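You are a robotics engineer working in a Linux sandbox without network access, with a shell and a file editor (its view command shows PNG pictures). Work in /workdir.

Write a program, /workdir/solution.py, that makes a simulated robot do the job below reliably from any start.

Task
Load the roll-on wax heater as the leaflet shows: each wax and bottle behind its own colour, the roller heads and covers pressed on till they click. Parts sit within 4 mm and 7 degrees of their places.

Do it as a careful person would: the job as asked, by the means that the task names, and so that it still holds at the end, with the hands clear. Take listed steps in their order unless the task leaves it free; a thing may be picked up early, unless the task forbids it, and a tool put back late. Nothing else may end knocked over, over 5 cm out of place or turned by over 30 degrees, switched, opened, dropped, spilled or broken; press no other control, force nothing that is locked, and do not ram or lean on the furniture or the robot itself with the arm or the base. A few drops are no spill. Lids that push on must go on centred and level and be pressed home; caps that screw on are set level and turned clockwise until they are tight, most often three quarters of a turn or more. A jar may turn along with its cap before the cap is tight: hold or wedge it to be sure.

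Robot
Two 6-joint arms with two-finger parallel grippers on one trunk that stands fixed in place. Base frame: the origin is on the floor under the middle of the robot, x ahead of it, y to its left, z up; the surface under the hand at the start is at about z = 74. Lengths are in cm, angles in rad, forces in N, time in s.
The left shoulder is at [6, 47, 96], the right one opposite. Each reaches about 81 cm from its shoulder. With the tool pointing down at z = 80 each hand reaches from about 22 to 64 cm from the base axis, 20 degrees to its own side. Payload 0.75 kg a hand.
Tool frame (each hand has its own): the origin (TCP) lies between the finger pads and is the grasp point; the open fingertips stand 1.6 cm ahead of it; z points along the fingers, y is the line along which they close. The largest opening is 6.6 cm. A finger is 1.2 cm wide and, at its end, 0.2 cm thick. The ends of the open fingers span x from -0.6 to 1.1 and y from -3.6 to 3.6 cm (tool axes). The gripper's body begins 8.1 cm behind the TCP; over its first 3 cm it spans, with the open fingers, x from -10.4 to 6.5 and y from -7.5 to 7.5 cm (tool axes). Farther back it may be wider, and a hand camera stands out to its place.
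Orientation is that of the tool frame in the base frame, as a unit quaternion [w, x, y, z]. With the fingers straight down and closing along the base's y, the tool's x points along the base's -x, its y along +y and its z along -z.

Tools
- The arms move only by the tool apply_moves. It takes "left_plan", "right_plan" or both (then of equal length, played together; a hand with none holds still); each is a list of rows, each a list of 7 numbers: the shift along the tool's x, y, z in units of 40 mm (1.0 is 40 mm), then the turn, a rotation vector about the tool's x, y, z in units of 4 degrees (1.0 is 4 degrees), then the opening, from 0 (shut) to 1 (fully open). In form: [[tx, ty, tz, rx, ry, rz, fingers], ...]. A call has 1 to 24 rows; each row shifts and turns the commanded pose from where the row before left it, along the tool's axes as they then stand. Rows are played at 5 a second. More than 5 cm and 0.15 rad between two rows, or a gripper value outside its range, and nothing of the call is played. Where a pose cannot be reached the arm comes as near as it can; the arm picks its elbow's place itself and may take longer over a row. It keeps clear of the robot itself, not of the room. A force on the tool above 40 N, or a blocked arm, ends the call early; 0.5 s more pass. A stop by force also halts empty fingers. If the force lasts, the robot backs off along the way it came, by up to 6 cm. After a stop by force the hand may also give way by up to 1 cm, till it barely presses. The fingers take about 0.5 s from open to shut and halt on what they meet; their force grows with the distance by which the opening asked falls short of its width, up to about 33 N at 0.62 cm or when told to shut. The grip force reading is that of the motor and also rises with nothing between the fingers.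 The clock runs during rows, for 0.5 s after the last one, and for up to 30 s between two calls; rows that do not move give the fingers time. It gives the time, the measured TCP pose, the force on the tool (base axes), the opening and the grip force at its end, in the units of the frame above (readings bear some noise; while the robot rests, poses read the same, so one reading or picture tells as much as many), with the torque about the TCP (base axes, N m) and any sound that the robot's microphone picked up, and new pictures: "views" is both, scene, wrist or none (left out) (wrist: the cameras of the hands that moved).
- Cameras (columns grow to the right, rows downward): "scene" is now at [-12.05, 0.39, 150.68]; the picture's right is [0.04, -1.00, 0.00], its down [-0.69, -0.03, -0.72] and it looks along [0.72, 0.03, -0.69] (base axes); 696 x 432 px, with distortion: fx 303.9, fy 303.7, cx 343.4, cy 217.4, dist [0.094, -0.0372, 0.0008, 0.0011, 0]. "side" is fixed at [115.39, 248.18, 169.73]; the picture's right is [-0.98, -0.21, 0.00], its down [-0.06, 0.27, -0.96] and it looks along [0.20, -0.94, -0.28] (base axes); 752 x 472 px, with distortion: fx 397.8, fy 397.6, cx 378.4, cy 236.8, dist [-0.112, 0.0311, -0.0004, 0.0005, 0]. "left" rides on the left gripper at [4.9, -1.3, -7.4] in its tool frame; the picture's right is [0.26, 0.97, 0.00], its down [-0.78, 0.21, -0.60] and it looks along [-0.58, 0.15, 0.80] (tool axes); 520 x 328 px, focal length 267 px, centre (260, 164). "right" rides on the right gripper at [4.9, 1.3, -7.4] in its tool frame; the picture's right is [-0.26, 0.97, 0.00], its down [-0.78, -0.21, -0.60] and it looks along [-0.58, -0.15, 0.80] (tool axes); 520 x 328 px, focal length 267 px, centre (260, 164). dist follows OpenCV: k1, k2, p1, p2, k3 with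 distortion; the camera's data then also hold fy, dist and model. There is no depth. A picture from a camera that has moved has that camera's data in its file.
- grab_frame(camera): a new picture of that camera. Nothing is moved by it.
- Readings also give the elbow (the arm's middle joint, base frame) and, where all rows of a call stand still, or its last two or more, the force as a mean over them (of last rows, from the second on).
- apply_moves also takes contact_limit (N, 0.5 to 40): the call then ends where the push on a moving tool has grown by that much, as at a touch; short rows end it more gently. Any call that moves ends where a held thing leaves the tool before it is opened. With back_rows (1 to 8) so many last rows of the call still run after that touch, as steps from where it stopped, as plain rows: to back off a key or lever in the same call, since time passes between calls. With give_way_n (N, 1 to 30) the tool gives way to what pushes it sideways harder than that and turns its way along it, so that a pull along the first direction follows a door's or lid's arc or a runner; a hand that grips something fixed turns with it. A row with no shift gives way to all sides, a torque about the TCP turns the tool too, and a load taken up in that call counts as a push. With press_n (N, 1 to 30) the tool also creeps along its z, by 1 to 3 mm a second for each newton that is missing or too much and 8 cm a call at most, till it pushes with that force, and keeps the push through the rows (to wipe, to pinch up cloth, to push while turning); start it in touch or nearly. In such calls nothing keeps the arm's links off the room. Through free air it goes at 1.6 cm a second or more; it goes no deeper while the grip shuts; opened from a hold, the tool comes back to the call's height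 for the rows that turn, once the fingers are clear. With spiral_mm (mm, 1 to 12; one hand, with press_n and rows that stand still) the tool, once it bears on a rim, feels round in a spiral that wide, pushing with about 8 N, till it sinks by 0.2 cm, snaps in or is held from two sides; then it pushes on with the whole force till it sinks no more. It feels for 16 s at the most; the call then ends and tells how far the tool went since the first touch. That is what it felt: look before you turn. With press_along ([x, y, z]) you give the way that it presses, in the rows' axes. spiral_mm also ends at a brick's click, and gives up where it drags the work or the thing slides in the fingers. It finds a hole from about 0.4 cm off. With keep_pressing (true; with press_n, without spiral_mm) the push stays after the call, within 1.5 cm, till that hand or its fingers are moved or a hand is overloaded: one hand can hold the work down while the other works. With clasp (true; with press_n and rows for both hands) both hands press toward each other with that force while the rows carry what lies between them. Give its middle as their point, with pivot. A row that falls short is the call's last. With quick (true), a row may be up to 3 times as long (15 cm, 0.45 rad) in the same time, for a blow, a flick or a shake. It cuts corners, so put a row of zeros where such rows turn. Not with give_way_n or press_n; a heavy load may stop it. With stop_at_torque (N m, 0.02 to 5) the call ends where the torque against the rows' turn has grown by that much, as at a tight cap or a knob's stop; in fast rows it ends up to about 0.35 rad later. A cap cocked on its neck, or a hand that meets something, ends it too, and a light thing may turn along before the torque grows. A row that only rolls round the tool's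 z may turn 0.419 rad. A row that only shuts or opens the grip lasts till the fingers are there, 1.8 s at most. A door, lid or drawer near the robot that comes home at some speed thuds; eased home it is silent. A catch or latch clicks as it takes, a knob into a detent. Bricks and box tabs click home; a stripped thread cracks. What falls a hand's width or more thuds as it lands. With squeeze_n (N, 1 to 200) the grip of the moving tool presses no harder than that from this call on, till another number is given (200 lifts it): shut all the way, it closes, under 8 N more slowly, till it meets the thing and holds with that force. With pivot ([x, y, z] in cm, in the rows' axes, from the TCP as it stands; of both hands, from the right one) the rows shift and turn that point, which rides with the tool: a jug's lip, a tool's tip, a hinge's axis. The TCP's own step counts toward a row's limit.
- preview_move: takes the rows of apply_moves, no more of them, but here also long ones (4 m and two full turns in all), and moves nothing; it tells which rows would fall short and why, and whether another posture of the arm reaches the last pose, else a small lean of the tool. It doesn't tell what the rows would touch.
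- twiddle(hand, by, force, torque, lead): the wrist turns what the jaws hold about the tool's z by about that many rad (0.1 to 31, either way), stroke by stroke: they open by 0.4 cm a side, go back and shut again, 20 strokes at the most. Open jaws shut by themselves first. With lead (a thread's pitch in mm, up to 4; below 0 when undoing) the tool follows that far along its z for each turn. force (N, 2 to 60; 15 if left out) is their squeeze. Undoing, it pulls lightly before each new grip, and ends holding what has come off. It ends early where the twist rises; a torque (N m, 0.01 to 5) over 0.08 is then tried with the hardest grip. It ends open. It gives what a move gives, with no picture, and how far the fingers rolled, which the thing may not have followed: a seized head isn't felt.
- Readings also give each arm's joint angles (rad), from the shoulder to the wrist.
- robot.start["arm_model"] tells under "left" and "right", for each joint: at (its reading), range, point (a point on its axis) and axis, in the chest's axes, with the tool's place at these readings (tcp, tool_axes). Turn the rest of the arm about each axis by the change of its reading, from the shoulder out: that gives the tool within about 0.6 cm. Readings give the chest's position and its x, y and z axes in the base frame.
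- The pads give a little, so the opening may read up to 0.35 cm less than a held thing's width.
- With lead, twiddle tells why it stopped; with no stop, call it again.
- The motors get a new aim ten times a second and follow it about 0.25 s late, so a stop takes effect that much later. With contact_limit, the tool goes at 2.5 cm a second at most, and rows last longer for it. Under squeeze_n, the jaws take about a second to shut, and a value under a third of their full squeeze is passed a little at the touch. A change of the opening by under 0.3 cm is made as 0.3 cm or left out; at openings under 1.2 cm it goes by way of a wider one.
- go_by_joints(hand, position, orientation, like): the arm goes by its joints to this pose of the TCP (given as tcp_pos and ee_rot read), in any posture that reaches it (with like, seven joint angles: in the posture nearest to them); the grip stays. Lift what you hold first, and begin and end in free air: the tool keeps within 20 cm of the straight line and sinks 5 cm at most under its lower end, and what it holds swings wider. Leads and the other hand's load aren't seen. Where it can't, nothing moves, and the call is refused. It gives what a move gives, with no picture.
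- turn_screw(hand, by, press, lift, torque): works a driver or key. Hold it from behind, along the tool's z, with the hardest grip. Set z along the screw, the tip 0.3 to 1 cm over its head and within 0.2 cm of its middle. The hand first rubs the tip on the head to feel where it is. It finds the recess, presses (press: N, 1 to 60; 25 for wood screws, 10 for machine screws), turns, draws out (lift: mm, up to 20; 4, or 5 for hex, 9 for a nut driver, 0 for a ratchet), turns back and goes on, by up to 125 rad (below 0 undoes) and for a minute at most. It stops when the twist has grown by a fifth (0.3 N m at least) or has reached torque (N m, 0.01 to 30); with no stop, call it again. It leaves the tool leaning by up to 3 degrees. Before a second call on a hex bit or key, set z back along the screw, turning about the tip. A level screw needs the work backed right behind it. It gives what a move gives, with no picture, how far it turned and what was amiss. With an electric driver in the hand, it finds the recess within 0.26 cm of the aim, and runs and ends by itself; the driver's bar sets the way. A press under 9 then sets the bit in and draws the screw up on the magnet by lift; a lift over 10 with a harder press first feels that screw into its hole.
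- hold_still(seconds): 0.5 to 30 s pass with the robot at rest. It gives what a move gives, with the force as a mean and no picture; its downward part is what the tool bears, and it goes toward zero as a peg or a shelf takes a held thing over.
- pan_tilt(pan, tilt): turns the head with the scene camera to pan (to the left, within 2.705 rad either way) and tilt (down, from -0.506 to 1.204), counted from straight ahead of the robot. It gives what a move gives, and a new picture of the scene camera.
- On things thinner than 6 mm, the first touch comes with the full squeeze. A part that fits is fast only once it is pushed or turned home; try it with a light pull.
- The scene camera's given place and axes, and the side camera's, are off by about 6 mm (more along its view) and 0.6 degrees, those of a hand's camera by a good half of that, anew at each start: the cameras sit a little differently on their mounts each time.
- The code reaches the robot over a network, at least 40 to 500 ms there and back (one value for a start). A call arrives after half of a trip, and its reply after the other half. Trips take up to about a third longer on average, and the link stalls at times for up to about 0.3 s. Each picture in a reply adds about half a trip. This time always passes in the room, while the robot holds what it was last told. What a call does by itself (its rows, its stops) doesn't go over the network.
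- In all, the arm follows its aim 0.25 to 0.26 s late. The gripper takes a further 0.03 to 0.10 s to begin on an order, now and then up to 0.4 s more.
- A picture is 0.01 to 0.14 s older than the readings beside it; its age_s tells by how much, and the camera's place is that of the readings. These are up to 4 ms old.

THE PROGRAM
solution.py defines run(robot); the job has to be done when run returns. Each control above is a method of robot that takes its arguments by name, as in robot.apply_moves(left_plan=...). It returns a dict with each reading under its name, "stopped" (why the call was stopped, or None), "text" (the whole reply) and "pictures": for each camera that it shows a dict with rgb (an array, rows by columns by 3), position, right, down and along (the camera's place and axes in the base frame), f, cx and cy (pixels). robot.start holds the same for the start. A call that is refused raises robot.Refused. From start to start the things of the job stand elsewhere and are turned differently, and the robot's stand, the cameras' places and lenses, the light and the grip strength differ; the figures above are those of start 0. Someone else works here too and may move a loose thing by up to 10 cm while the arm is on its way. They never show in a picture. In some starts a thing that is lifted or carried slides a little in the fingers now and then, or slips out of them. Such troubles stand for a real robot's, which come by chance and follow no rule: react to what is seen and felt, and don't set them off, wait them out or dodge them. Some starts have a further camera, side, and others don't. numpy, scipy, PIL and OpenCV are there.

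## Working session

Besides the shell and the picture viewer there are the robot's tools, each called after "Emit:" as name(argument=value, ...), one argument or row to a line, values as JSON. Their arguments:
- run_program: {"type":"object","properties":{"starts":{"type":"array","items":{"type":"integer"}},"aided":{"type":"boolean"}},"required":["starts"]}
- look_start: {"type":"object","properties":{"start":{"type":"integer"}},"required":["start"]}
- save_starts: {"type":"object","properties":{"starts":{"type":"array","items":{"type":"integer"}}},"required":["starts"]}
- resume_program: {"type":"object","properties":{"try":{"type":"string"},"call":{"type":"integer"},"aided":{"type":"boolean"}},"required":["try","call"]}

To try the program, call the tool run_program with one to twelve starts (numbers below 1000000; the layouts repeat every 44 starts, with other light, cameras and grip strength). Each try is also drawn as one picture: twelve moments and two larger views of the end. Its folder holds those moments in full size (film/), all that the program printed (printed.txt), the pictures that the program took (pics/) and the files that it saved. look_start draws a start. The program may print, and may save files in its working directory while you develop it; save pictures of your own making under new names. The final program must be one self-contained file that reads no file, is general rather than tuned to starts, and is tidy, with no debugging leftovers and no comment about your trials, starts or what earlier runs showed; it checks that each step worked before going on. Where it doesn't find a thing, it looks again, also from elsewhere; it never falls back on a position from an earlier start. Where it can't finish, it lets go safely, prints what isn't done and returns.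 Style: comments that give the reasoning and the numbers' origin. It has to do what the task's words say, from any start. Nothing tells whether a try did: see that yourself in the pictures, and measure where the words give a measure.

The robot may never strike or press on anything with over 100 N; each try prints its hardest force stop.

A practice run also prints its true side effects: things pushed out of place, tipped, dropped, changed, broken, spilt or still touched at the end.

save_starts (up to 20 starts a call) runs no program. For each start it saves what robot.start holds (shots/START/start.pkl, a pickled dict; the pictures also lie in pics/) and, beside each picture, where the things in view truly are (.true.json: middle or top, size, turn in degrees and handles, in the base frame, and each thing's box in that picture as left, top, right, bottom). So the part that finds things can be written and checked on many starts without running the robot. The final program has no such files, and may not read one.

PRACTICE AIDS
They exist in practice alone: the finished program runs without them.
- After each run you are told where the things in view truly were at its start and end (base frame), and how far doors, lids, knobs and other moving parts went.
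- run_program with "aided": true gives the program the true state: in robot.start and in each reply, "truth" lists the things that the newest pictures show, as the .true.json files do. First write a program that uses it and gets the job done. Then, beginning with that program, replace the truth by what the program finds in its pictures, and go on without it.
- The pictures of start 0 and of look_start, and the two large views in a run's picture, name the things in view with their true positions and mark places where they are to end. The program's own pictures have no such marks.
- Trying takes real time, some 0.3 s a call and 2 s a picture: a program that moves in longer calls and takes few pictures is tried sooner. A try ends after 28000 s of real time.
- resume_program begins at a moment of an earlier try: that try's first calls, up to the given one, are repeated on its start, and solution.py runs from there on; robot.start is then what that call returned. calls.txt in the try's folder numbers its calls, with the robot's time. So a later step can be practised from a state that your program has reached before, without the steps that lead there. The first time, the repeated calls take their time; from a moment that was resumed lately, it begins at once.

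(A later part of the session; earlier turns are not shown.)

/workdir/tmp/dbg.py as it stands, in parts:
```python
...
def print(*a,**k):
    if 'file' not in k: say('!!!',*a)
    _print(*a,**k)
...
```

```bash
cd /workdir && cat tmp/t51.out | cut -c1-260 | grep -v "OK$"; for s in 2 6; do echo == $s; grep -v " miss \| v[123] \|confirm True\|seize plan " runs/021_start$s/debug.txt | cut -c1-200 | head -60; done
```

```text
cartridge rest 2 at [52.55 -10.77] gap 5.0: NO PLAN
hand piece rest 3 at [58.88 0.66] gap 5.0: NO PLAN
cartridge rest 2 at [58.50 -6.69] gap 5.0: NO PLAN
cartridge rest 2 at [53.43 -30.06] gap 2.0: NO PLAN
bottle rest 1 at [43.32 4.00] gap 5.0: | r w3.2 tilt 36>54 lean 0 y-14 6s | r w3.2 tilt 0>0 lean 0 y-14 4s | r w3.2 tilt 0>0 lean 0 y-14 3s | r w3.2 tilt 0>0 lean 0 y-14 2s | r w3.2 tilt 0>0 lean 0 y-14 1s
bottle rest 1 at [59.97 11.80] gap 5.0: NO PLAN
== 2
#3 dock [53.32 4.01 74.00] 167.4 [([53.3, 3.8, 75.7], 167.0)]
#13 survey [('[59.24 26.09]', 0.83), ('[46.39 37.83]', 0.82), ('[54.35 -39.50]', 0.81), ('[53.38 37.34]', 0.81), ('[61.21 -38.75]', 0.8), ('[60.17 -28.10]', 0.79), ('[47.50 -40.55]', 0.79), ('[68.04 -
#27 dock [41.28 -0.20 74.00] -160.6 [([41.4, -0.3, 75.7], -161.0)]
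#39 dock [27.29 -0.34 74.00] -91.3 [([27.4, -0.4, 75.7], -91.0)]
#40 SEAT honey hand piece t 154.8 cpu 52
DROP honey hand piece [43.52 26.76 83.73] None
!!! honey hand piece: injected drop
  #89 confirm False [('[46.17 38.17 79.10]', False)]
!!! honey hand piece: a part is no longer where it was
#92 dock [27.29 -0.34 74.00] -91.3 [([27.4, -0.4, 75.7], -91.0)]
  #94-96 inspect [43.64 43.99 75.82] lean 90 sc 0.61 -> [43.22 43.78 76.86] lean 80 sup 0.76 true [43.2, 43.5, 76.8] tilt 80 yaw -156.0
#123 SEAT rose hand piece t 539.6 cpu 212
#149 SEAT aloe hand piece t 602.1 cpu 217
  #162-164 inspect [48.89 38.23 78.48] lean 179 sc 0.53 -> None true [48.7, 40.0, 77.8] tilt 88 yaw 166.0
  #184-186 inspect [49.24 40.25 76.23] lean 89 sc 0.52 -> None true [48.7, 40.0, 77.8] tilt 88 yaw 166.0
  #192-194 inspect [46.95 40.63 77.37] lean 90 sc 0.66 -> None true [48.7, 40.0, 77.8] tilt 88 yaw 166.0
!!! aloe hand piece: no hand piece can be taken
  #225-227 inspect [50.35 39.28 76.12] lean 90 sc 0.47 -> None true [48.7, 40.0, 77.8] tilt 88 yaw 166.0
  #253-255 inspect [46.95 40.64 77.38] lean 90 sc 0.66 -> None true [48.7, 40.0, 77.8] tilt 88 yaw 166.0
!!! aloe hand piece: no hand piece can be taken
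#275 dock [27.33 -0.37 74.00] -91.5 [([27.4, -0.4, 75.7], -91.0)]
  #291-293 inspect [48.60 40.07 78.44] lean 180 sc 0.50 -> None true [48.7, 40.0, 77.8] tilt 88 yaw 166.0
  #293-295 inspect [46.42 36.12 77.39] lean 90 sc 0.46 -> None true [48.7, 40.0, 77.8] tilt 88 yaw 166.0
  #318-320 inspect [48.61 39.09 76.03] lean 91 sc 0.53 -> None true [48.7, 40.0, 77.8] tilt 88 yaw 166.0
!!! aloe hand piece: no hand piece can be taken
#341 dock [27.33 -0.36 74.00] -91.4 [([27.4, -0.4, 75.7], -91.0)]
  #357-359 inspect [48.61 40.07 78.44] lean 180 sc 0.46 -> None true [48.7, 40.0, 77.8] tilt 88 yaw 166.0
  #382-384 inspect [48.68 39.12 76.03] lean 91 sc 0.50 -> None true [48.7, 40.0, 77.8] tilt 88 yaw 166.0
!!! aloe hand piece: no hand piece can be taken
#405 dock [27.34 -0.35 74.00] -91.5 [([27.4, -0.4, 75.7], -91.0)]
  #419-421 inspect [48.15 38.74 78.48] lean 180 sc 0.55 -> None true [48.7, 40.0, 77.8] tilt 88 yaw 166.0
  #423-425 inspect [46.41 36.19 77.39] lean 90 sc 0.46 -> None true [48.7, 40.0, 77.8] tilt 88 yaw 166.0
  #448-450 inspect [48.67 39.09 76.03] lean 91 sc 0.52 -> None true [48.7, 40.0, 77.8] tilt 88 yaw 166.0
!!! aloe hand piece: no hand piece can be taken
#471 dock [27.33 -0.35 74.00] -91.5 [([27.4, -0.4, 75.7], -91.0)]
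  #485-487 inspect [48.90 38.26 78.47] lean 180 sc 0.52 -> None true [48.7, 40.0, 77.8] tilt 88 yaw 166.0
  #507-509 inspect [48.23 39.68 76.16] lean 89 sc 0.55 -> None true [48.7, 40.0, 77.8] tilt 88 yaw 166.0
!!! aloe hand piece: no hand piece can be taken
#535 dock [27.33 -0.35 74.00] -91.5 [([27.4, -0.4, 75.7], -91.0)]
  #549-551 inspect [48.88 38.26 78.48] lean 180 sc 0.52 -> None true [48.7, 40.0, 77.8] tilt 88 yaw 166.0
  #571-573 inspect [48.98 40.99 76.13] lean 90 sc 0.54 -> None true [48.7, 40.0, 77.8] tilt 88 yaw 166.0
!!! aloe hand piece: no hand piece can be taken
#597 SEAT aloe cartridge t 2735.6 cpu 999
#597 SEAT honey cartridge t 2735.6 cpu 999
#633 SEAT rose cartridge t 2821.4 cpu 1008
  #654 TROUBLE the right arm: stopped in row 2 (right hand): it sank and bears again, or is held from two sides 
#673 SEAT aloe roller head t 2904.9 cpu 1016
#673 SEAT rose roller head t 2904.9 cpu 1016
DROP rose roller head [32.82 -7.38 86.93] thud
!!! rose roller head: injected drop
  #684-686 inspect [35.47 -16.13 75.59] lean 0 sc 0.55 -> [35.50 -16.14 75.36] lean 3 sup 0.74 true [35.4, -16.1, 75.4] tilt 0 yaw -118.0
#714 SEAT honey roller head t 3024.3 cpu 1035
#740 SEAT aloe cover t 3085.6 cpu 1042
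#740 SEAT rose cover t 3085.6 cpu 1042
#776 SEAT honey cover t 3182.5 cpu 1055
#813 SEAT blue bottle t 3287.4 cpu 1067
  #813 seize plan_move left [43.22 43.78 76.86] lean 80 tool tilt 36 w 3.2/5.0 true [43.1, 43.5, 76.8] tilt 80 yaw -157.0
  #828 set down [42.00 12.05 78.72] lean 0
  #829-831 inspect [42.41 12.42 78.91] lean 0 sc 0.82 -> [42.46 12.27 78.70] lean 0 sup 0.81 true [42.3, 12.5, 78.8] tilt 0 yaw 44.0
DROP blue bottle [38.26 13.06 81.16] None
== 6
#3 dock [50.67 2.55 74.00] -101.8 [([50.3, 3.1, 75.7], -102.0)]
#13 survey [('[50.91 -33.94]', 0.84), ('[57.24 31.21]', 0.81), ('[49.83 41.62]', 0.81), ('[42.53 41.92]', 0.81), ('[50.32 30.91]', 0.81), ('[44.29 -34.90]', 0.79), ('[65.14 -34.33]', 0.78), ('[57.75 -
#24 dock [35.64 4.95 74.00] -85.6 [([35.5, 5.4, 75.7], -85.0)]
#35 dock [27.47 0.41 74.00] -89.0 [([27.4, 0.8, 75.7], -89.0)]
#36 SEAT honey hand piece t 162.0 cpu 65
DROP honey hand piece [36.92 22.56 84.51] None
!!! honey hand piece: injected drop
  #49-51 inspect [29.08 27.96 76.05] lean 90 sc 0.61 -> None true [28.9, 28.5, 75.9] tilt 90 yaw -97.0
#116 SEAT rose hand piece t 503.9 cpu 179
#141 SEAT aloe hand piece t 571.8 cpu 185
  #143-145 inspect [29.34 28.06 75.93] lean 90 sc 0.68 -> None true [28.9, 28.5, 75.9] tilt 90 yaw -97.0
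!!! aloe hand piece: no hand piece can be taken
  #194-196 inspect [29.37 27.96 75.90] lean 91 sc 0.68 -> None true [28.9, 28.5, 75.9] tilt 90 yaw -97.0
!!! aloe hand piece: no hand piece can be taken
#245 dock [27.50 0.44 74.00] -89.3 [([27.4, 0.8, 75.7], -89.0)]
  #247-249 inspect [29.02 28.41 76.02] lean 90 sc 0.69 -> None true [28.9, 28.5, 75.9] tilt 90 yaw -97.0
!!! aloe hand piece: no hand piece can be taken
#298 dock [27.50 0.45 74.00] -89.3 [([27.4, 0.8, 75.7], -89.0)]
  #300-302 inspect [29.28 27.91 75.92] lean 90 sc 0.67 -> None true [28.9, 28.5, 75.9] tilt 90 yaw -97.0
!!! aloe hand piece: no hand piece can be taken
#351 dock [27.50 0.44 74.00] -89.3 [([27.4, 0.8, 75.7], -89.0)]
  #353-355 inspect [29.72 28.10 75.88] lean 91 sc 0.68 -> None true [28.9, 28.5, 75.9] tilt 90 yaw -97.0
!!! aloe hand piece: no hand piece can be taken
#404 dock [27.49 0.44 74.00] -89.3 [([27.4, 0.8, 75.7], -89.0)]
  #406-408 inspect [29.80 28.07 75.87] lean 91 sc 0.67 -> None true [28.9, 28.5, 75.9] tilt 90 yaw -97.0
!!! aloe hand piece: no hand piece can be taken
#457 dock [27.49 0.44 74.00] -89.3 [([27.4, 0.8, 75.7], -89.0)]
  #459-461 inspect [29.56 27.96 76.12] lean 89 sc 0.70 -> None true [28.9, 28.5, 75.9] tilt 90 yaw -97.0
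!!! aloe hand piece: no hand piece can be taken
#508 SEAT aloe cartridge t 2138.1 cpu 586
#508 SEAT honey cartridge t 2138.1 cpu 586
#555 SEAT rose cartridge t 2236.8 cpu 594
  #561 TROUBLE the right arm: stopped in row 4 (right hand): the held thing left the tool 
!!! rose cartridge: the right arm: stopped in row 4 (right hand): the held thing left the tool
  #565-567 inspect [64.05 -35.55 79.56] lean 2 sc 0.87 -> [63.67 -34.10 79.88] lean 0 sup 0.83 true [63.7, -34.1, 79.7] tilt 0 yaw -89.0
#599 SEAT aloe roller head t 2358.8 cpu 609
#599 SEAT rose roller head t 2358.8 cpu 609
DROP rose roller head [33.38 -5.56 86.62] None
!!! rose roller head: injected drop
  #610-612 inspect [41.52 -14.83 75.54] lean 175 sc 0.72 -> None true [41.4, -14.6, 75.4] tilt 172 yaw 43.0
  #614-616 inspect [32.62 28.64 76.69] lean 90 sc 0.53 -> [32.54 27.26 75.65] lean 103 sup 0.48 true [41.4, -14.6, 75.4] tilt 172 yaw 43.0
#640 SEAT honey roller head t 2495.9 cpu 635
#666 SEAT aloe cover t 2563.7 cpu 642
#666 SEAT rose cover t 2563.7 cpu 642
  #668 confirm False [('[32.54 27.26 75.65]', False)]
!!! rose cover: a part is no longer where it was
  #672-674 inspect [32.78 27.13 75.32] lean 111 sc 0.54 -> [32.41 27.18 75.64] lean 103 sup 0.48 true [28.1, 8.7, 87.2] tilt 2 yaw -87.0
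  #707 TROUBLE the left arm: stopped in row 2 (left hand): it sank and bears again, or is held from two sides 
#716 SEAT honey cover t 2722.4 cpu 676
#750 SEAT blue bottle t 2816.0 cpu 689
DROP blue bottle [33.56 23.57 86.33] thud
!!! blue bottle: injected drop
  #764-766 inspect [35.08 35.07 75.72] lean 90 sc 0.55 -> [35.06 35.53 75.44] lean 91 sup 0.82 true [35.0, 35.4, 75.6] tilt 90 yaw 10.0
  #766 seize plan_move left [35.06 35.53 75.44] lean 91 tool tilt 36 w 3.2/5.0 true [35.0, 35.4, 75.6] tilt 90 yaw 10.0
  #778 set down [42.00 16.52 78.72] lean 0
  #779-781 inspect [43.21 17.00 78.90] lean 1 sc 0.81 -> [42.90 16.53 78.58] lean 1 sup 0.80 true [42.8, 17.0, 78.8] tilt 0 yaw 88.0
#814 SEAT purple bottle t 3022.3 cpu 722
```

```bash
cd /workdir && for s in 3 4; do echo == $s; grep -v " miss \| v[123] \|confirm True\|seize plan \|dock\|survey\|no longer" runs/021_start$s/debug.txt | cut -c1-170 | head -70; done; ls runs/021_start*/ex*.pkl | wc -l
```

```text
== 3
#38 SEAT honey hand piece t 152.9 cpu 56
#63 SEAT rose hand piece t 215.8 cpu 64
DROP rose hand piece [43.36 20.68 86.96] None
!!! rose hand piece: injected drop
  #75-77 inspect [56.65 33.20 76.18] lean 90 sc 0.62 -> [56.57 33.17 76.46] lean 89 sup 0.74 true [56.5, 33.4, 76.3] tilt 90 yaw -7.0
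#101 SEAT aloe hand piece t 330.0 cpu 88
  #101 seize plan_move left [56.65 33.23 76.41] lean 90 tool tilt 24 w 6.4/6.6 true [56.4, 33.4, 76.3] tilt 90 yaw -6.0
  #103 confirm False [('[56.65 33.23 76.41]', True)]
  #105-107 inspect [56.50 33.12 76.09] lean 90 sc 0.68 -> [56.41 32.91 76.40] lean 90 sup 0.73 true [56.4, 33.4, 76.3] tilt 90 yaw -6.0
  #107 seize plan_move left [56.41 32.91 76.40] lean 90 tool tilt 24 w 6.4/6.6 true [56.4, 33.4, 76.3] tilt 90 yaw -6.0
  #108 confirm False [('[56.41 32.91 76.40]', True)]
  #112-114 inspect [56.52 33.17 76.16] lean 90 sc 0.63 -> [56.42 32.92 76.39] lean 90 sup 0.74 true [56.4, 33.4, 76.3] tilt 90 yaw -6.0
  #114 seize plan_move left [56.42 32.92 76.39] lean 90 tool tilt 24 w 6.4/6.6 true [56.4, 33.4, 76.3] tilt 90 yaw -6.0
  #115 confirm False [('[56.42 32.92 76.39]', True)]
  #119-121 inspect [56.52 33.17 76.16] lean 90 sc 0.63 -> [56.42 32.89 76.40] lean 90 sup 0.73 true [56.4, 33.4, 76.3] tilt 90 yaw -6.0
  #121 seize plan_move left [56.42 32.89 76.40] lean 90 tool tilt 24 w 6.4/6.6 true [56.4, 33.4, 76.3] tilt 90 yaw -6.0
  #122 confirm False [('[56.42 32.89 76.40]', True)]
  #126-128 inspect [56.40 33.39 76.16] lean 90 sc 0.63 -> [56.42 32.90 76.40] lean 90 sup 0.73 true [56.4, 33.4, 76.3] tilt 90 yaw -6.0
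  #128 seize plan_move left [56.42 32.90 76.40] lean 90 tool tilt 24 w 6.4/6.6 true [56.4, 33.4, 76.3] tilt 90 yaw -6.0
  #129 confirm False [('[56.42 32.90 76.40]', True)]
  #133-135 inspect [56.50 33.16 76.16] lean 90 sc 0.62 -> [56.42 32.91 76.40] lean 90 sup 0.73 true [56.4, 33.4, 76.3] tilt 90 yaw -6.0
  #135 seize plan_move left [56.42 32.91 76.40] lean 90 tool tilt 24 w 6.4/6.6 true [56.4, 33.4, 76.3] tilt 90 yaw -6.0
  #136 confirm False [('[56.42 32.91 76.40]', True)]
  #140-142 inspect [56.50 33.18 76.16] lean 90 sc 0.65 -> [56.43 32.91 76.39] lean 90 sup 0.74 true [56.4, 33.4, 76.3] tilt 90 yaw -6.0
  #142 seize plan_move left [56.43 32.91 76.39] lean 90 tool tilt 24 w 6.4/6.6 true [56.4, 33.4, 76.3] tilt 90 yaw -6.0
  #143 confirm False [('[56.43 32.91 76.39]', True)]
#143 SEAT aloe cartridge t 580.4 cpu 193
#143 SEAT honey cartridge t 580.4 cpu 193
  #144-146 inspect [56.49 33.14 76.15] lean 90 sc 0.65 -> [56.40 32.90 76.41] lean 90 sup 0.73 true [56.4, 33.4, 76.3] tilt 90 yaw -6.0
DROP honey cartridge [49.09 -14.57 85.53] thud
!!! honey cartridge: injected drop
  #157-159 inspect [50.87 -17.13 79.47] lean 0 sc 0.87 -> [50.92 -17.09 79.26] lean 0 sup 0.82 true [51.0, -17.1, 79.3] tilt 0 yaw -153.0
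#191 SEAT rose cartridge t 708.4 cpu 218
DROP rose cartridge [36.82 -9.36 87.13] thud
!!! rose cartridge: injected drop
  #204-206 inspect [51.29 -17.34 75.35] lean 90 sc 0.90 -> [51.54 -15.95 75.25] lean 92 sup 0.85 true [51.5, -16.1, 75.2] tilt 90 yaw -93.0
  #206 seize plan_move right [51.54 -15.95 75.25] lean 92 tool tilt 6 w 5.0/6.6 true [51.5, -16.1, 75.2] tilt 90 yaw -93.0
  #218 set down [42.00 -2.18 75.20] lean 90
  #219-221 inspect [41.96 -3.27 75.25] lean 91 sc 0.92 -> [42.06 -2.24 75.32] lean 90 sup 0.85 true [42.1, -2.1, 75.2] tilt 90 yaw 0.0
  #221 seize plan_move left [42.06 -2.24 75.32] lean 90 tool tilt 54 w 5.0/6.6 true [42.1, -2.1, 75.2] tilt 90 yaw 0.0
  #233 set down [29.00 29.00 79.30] lean 0
  #234-236 inspect [28.93 29.33 79.45] lean 0 sc 0.79 -> [28.79 29.05 79.69] lean 1 sup 0.81 true [29.2, 29.4, 79.3] tilt 0 yaw 31.0
#268 SEAT aloe roller head t 944.7 cpu 261
#268 SEAT rose roller head t 944.7 cpu 261
DROP rose roller head [36.65 -14.83 83.39] None
!!! rose roller head: injected drop
  #280-282 inspect [30.04 -21.38 75.59] lean 0 sc 0.76 -> None true [30.2, -20.5, 75.1] tilt 111 yaw -174.0
  #282-284 inspect [54.85 -21.80 75.31] lean 111 sc 0.50 -> None true [58.0, -28.3, 75.8] tilt 0 yaw -83.0
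  #285-287 inspect [48.16 -21.71 75.31] lean 111 sc 0.49 -> None true [51.1, -28.3, 75.8] tilt 0 yaw -89.0
  #288-290 inspect [38.47 -32.31 75.32] lean 111 sc 0.47 -> None true [51.1, -28.3, 75.8] tilt 0 yaw -89.0
  #291-293 inspect [43.82 -21.74 75.31] lean 111 sc 0.48 -> None true [51.1, -28.3, 75.8] tilt 0 yaw -89.0
  #295-297 inspect [36.32 32.76 75.31] lean 111 sc 0.46 -> None true [30.2, -20.5, 75.1] tilt 111 yaw -174.0
  #300-302 inspect [72.85 -18.80 76.70] lean 90 sc 0.47 -> None true [58.0, -28.3, 75.8] tilt 0 yaw -83.0
  #302-304 inspect [77.20 -19.22 76.70] lean 90 sc 0.45 -> None true [58.0, -28.3, 75.8] tilt 0 yaw -83.0
  #310-312 inspect [49.60 17.12 75.32] lean 111 sc 0.49 -> None true [30.2, -20.5, 75.1] tilt 111 yaw -174.0
  #312-314 inspect [75.30 19.99 75.32] lean 111 sc 0.45 -> None true [58.0, -28.3, 75.8] tilt 0 yaw -83.0
  #326-328 inspect [74.67 -21.75 75.32] lean 111 sc 0.48 -> None true [58.0, -28.3, 75.8] tilt 0 yaw -83.0
  #330-332 inspect [39.40 27.08 75.53] lean 175 sc 0.55 -> None true [30.2, -20.5, 75.1] tilt 111 yaw -174.0
  #333-335 inspect [41.66 29.17 75.61] lean 0 sc 0.54 -> None true [30.2, -20.5, 75.1] tilt 111 yaw -174.0
  #339-341 inspect [54.68 -58.68 75.32] lean 111 sc 0.49 -> None true [58.0, -28.3, 75.8] tilt 0 yaw -83.0
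  #341-343 inspect [43.31 -46.38 75.32] lean 111 sc 0.49 -> None true [51.1, -28.3, 75.8] tilt 0 yaw -89.0
  #343-345 inspect [34.34 -59.03 75.31] lean 111 sc 0.47 -> None true [51.1, -28.3, 75.8] tilt 0 yaw -89.0
  #352-354 inspect [48.61 29.73 76.70] lean 90 sc 0.50 -> None true [30.2, -20.5, 75.1] tilt 111 yaw -174.0
  #360-362 inspect [51.86 43.26 76.70] lean 90 sc 0.48 -> None true [30.2, -20.5, 75.1] tilt 111 yaw -174.0
  #363-365 inspect [42.26 43.23 76.71] lean 90 sc 0.51 -> None true [30.2, -20.5, 75.1] tilt 111 yaw -174.0
  #366-368 inspect [46.24 61.38 76.72] lean 90 sc 0.50 -> None true [30.2, -20.5, 75.1] tilt 111 yaw -174.0
  #368-370 inspect [74.65 58.13 76.70] lean 90 sc 0.47 -> None true [58.0, -28.3, 75.8] tilt 0 yaw -83.0
  #371-373 inspect [54.66 40.62 75.31] lean 111 sc 0.50 -> None true [30.2, -20.5, 75.1] tilt 111 yaw -174.0
  #373-375 inspect [48.50 59.25 75.32] lean 111 sc 0.49 -> None true [30.2, -20.5, 75.1] tilt 111 yaw -174.0
  #376-378 inspect [37.38 60.36 75.32] lean 111 sc 0.50 -> None true [30.2, -20.5, 75.1] tilt 111 yaw -174.0
== 4
#38 SEAT honey hand piece t 152.2 cpu 60
#64 SEAT rose hand piece t 214.6 cpu 66
#91 SEAT aloe hand piece t 281.3 cpu 74
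DROP aloe hand piece [38.53 7.36 88.95] thud
!!! aloe hand piece: injected drop
  #105-107 inspect [40.13 3.38 76.08] lean 90 sc 0.55 -> None true [40.4, 3.2, 75.9] tilt 90 yaw -32.0
  #168-170 inspect [40.43 3.19 76.09] lean 90 sc 0.65 -> [40.54 3.07 75.77] lean 89 sup 0.76 true [40.4, 3.2, 75.9] tilt 90 yaw -32.0
  #170 seize plan_move left [40.54 3.07 75.77] lean 89 tool tilt 12 w 6.4/6.6 true [40.4, 3.2, 75.9] tilt 90 yaw -32.0
  #171 confirm False [('[40.54 3.07 75.77]', True)]
  #179-181 inspect [40.66 3.13 76.09] lean 90 sc 0.64 -> None true [40.4, 3.2, 75.9] tilt 90 yaw -32.0
  #241-243 inspect [40.66 3.15 76.09] lean 90 sc 0.62 -> [40.59 2.96 75.71] lean 89 sup 0.77 true [40.4, 3.2, 75.9] tilt 90 yaw -32.0
  #243 seize plan_move left [40.59 2.96 75.71] lean 89 tool tilt 12 w 6.4/6.6 true [40.4, 3.2, 75.9] tilt 90 yaw -32.0
  #244 confirm False [('[40.59 2.96 75.71]', True)]
  #252-254 inspect [40.78 3.15 76.10] lean 90 sc 0.66 -> None true [40.4, 3.2, 75.9] tilt 90 yaw -32.0
  #314-316 inspect [40.80 3.14 76.10] lean 90 sc 0.64 -> [40.63 2.92 75.70] lean 89 sup 0.77 true [40.4, 3.2, 75.9] tilt 90 yaw -32.0
  #316 seize plan_move left [40.63 2.92 75.70] lean 89 tool tilt 6 w 6.4/6.6 true [40.4, 3.2, 75.9] tilt 90 yaw -32.0
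  #317 confirm False [('[40.63 2.92 75.70]', True)]
  #325-327 inspect [40.66 3.14 76.10] lean 90 sc 0.65 -> [40.60 2.99 75.69] lean 89 sup 0.76 true [40.4, 3.2, 75.9] tilt 90 yaw -32.0
  #327 seize plan_move left [40.60 2.99 75.69] lean 89 tool tilt 12 w 6.4/6.6 true [40.4, 3.2, 75.9] tilt 90 yaw -32.0
  #328 confirm False [('[40.60 2.99 75.69]', True)]
  #336-338 inspect [40.57 3.12 76.10] lean 90 sc 0.65 -> [40.08 2.68 76.45] lean 90 sup 0.68 true [40.4, 3.2, 75.9] tilt 90 yaw -32.0
  #338 seize plan_move left [40.08 2.68 76.45] lean 90 tool tilt 12 w 6.4/6.6 true [40.4, 3.2, 75.9] tilt 90 yaw -32.0
  #339 confirm False [('[40.08 2.68 76.45]', True)]
  #347-349 inspect [40.53 3.16 76.09] lean 90 sc 0.65 -> [40.55 3.05 75.73] lean 89 sup 0.77 true [40.4, 3.2, 75.9] tilt 90 yaw -32.0
  #349 seize plan_move left [40.55 3.05 75.73] lean 89 tool tilt 12 w 6.4/6.6 true [40.4, 3.2, 75.9] tilt 90 yaw -32.0
  #350 confirm False [('[40.55 3.05 75.73]', True)]
#350 SEAT aloe cartridge t 1296.9 cpu 407
#350 SEAT honey cartridge t 1296.9 cpu 407
  #355-357 inspect [40.53 3.16 76.09] lean 90 sc 0.66 -> None true [40.4, 3.2, 75.9] tilt 90 yaw -32.0
#445 SEAT rose cartridge t 1567.3 cpu 463
DROP rose cartridge [47.79 -18.19 83.81] None
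!!! rose cartridge: injected drop
  #459-461 inspect [54.49 -25.09 79.57] lean 0 sc 0.72 -> [54.35 -25.11 79.87] lean 1 sup 0.76 true [54.3, -25.4, 79.7] tilt 0 yaw -94.0
#493 SEAT aloe roller head t 1681.2 cpu 480
#493 SEAT rose roller head t 1681.2 cpu 480
#519 SEAT honey roller head t 1736.8 cpu 485
DROP honey roller head [46.51 -15.26 79.83] None
!!! honey roller head: injected drop
  #530-532 inspect [50.86 -20.05 75.55] lean 175 sc 0.68 -> [51.34 -20.50 75.82] lean 112 sup 0.71 true [51.2, -20.8, 75.6] tilt 111 yaw -138.0
#556 SEAT aloe cover t 1838.3 cpu 501
#556 SEAT rose cover t 1838.3 cpu 501
  #584 TROUBLE the left arm: stopped in row 2 (left hand): it sank and bears again, or is held from two sides 
#591 SEAT honey cover t 1928.4 cpu 513
DROP honey cover [37.26 19.61 84.47] None
!!! honey cover: injected drop
  #602-604 inspect [50.48 24.57 76.09] lean 90 sc 0.58 -> None true [50.2, 24.4, 76.8] tilt 90 yaw -95.0
  #605-607 inspect [50.68 30.75 77.40] lean 90 sc 0.57 -> None true [55.5, 31.2, 77.4] tilt 0 yaw -102.0
  #608-610 inspect [57.60 35.99 77.12] lean 0 sc 0.45 -> None true [55.5, 31.2, 77.4] tilt 0 yaw -102.0
  #612-614 inspect [38.65 6.12 77.36] lean 90 sc 0.59 -> [40.68 4.91 77.06] lean 87 sup 0.61 true [28.6, 1.0, 86.2] tilt 0 yaw -89.0
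#650 SEAT blue bottle t 2122.2 cpu 571
#674 SEAT purple bottle t 2182.8 cpu 581
96
```

```bash
cd /workdir && python3 - <<'E'
import cv2,numpy as np
L=[('2','04'),('6','01'),('4','01'),('3','01'),('3','13'),('6','09')]
import glob
print([len(glob.glob(f'runs/021_start{s}/ex*.pkl')) for s in (2,3,4,6)])
im=[cv2.imread(f'runs/021_start{s}/ex{k}.jpg') for s,k in L]
cv2.imwrite('tmp/a.png',np.vstack([np.hstack(im[i:i+2]) for i in (0,2,4)]))
E
cat tmp/rp.py | head -40
```

```text
[21, 45, 16, 14]
exec(open('/workdir/tmp/dev.py').read())
def replay(run,seat):
    W,log=restored(run,seat)
    t,S=eval(open(f'/workdir/runs/{run}/state_{seat}.txt').read())
    idx=[i for i,r in enumerate(log) if r.get('time')==t]
    class Replay:
        def __init__(s): s.i=idx[-1]+1 if idx else 0; s.Refused=Exception
        def __getattr__(s,n):
            def f(**k):
                while log[s.i]['call']!=n: s.i+=1
                r=log[s.i]; s.i+=1; s.last=r; return r
            return f
    W.robot=Replay()
    for h in W.hands: h.robot=W.robot
    return W,log
oldv=Hand.view
def v(h,r=None):
    h.lastview=oldv(h,r); return h.lastview
Hand.view=v
def f2(v): return '['+' '.join('%.2f'%x for x in np.ravel(v))+']'
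def tw(t): return 'r'+f2(np.degrees(t[:3]))+' p'+f2(t[3:])
def seat_of(W,name): return [x for x in W.seats if x.name==name.replace('_',' ')][0]
```

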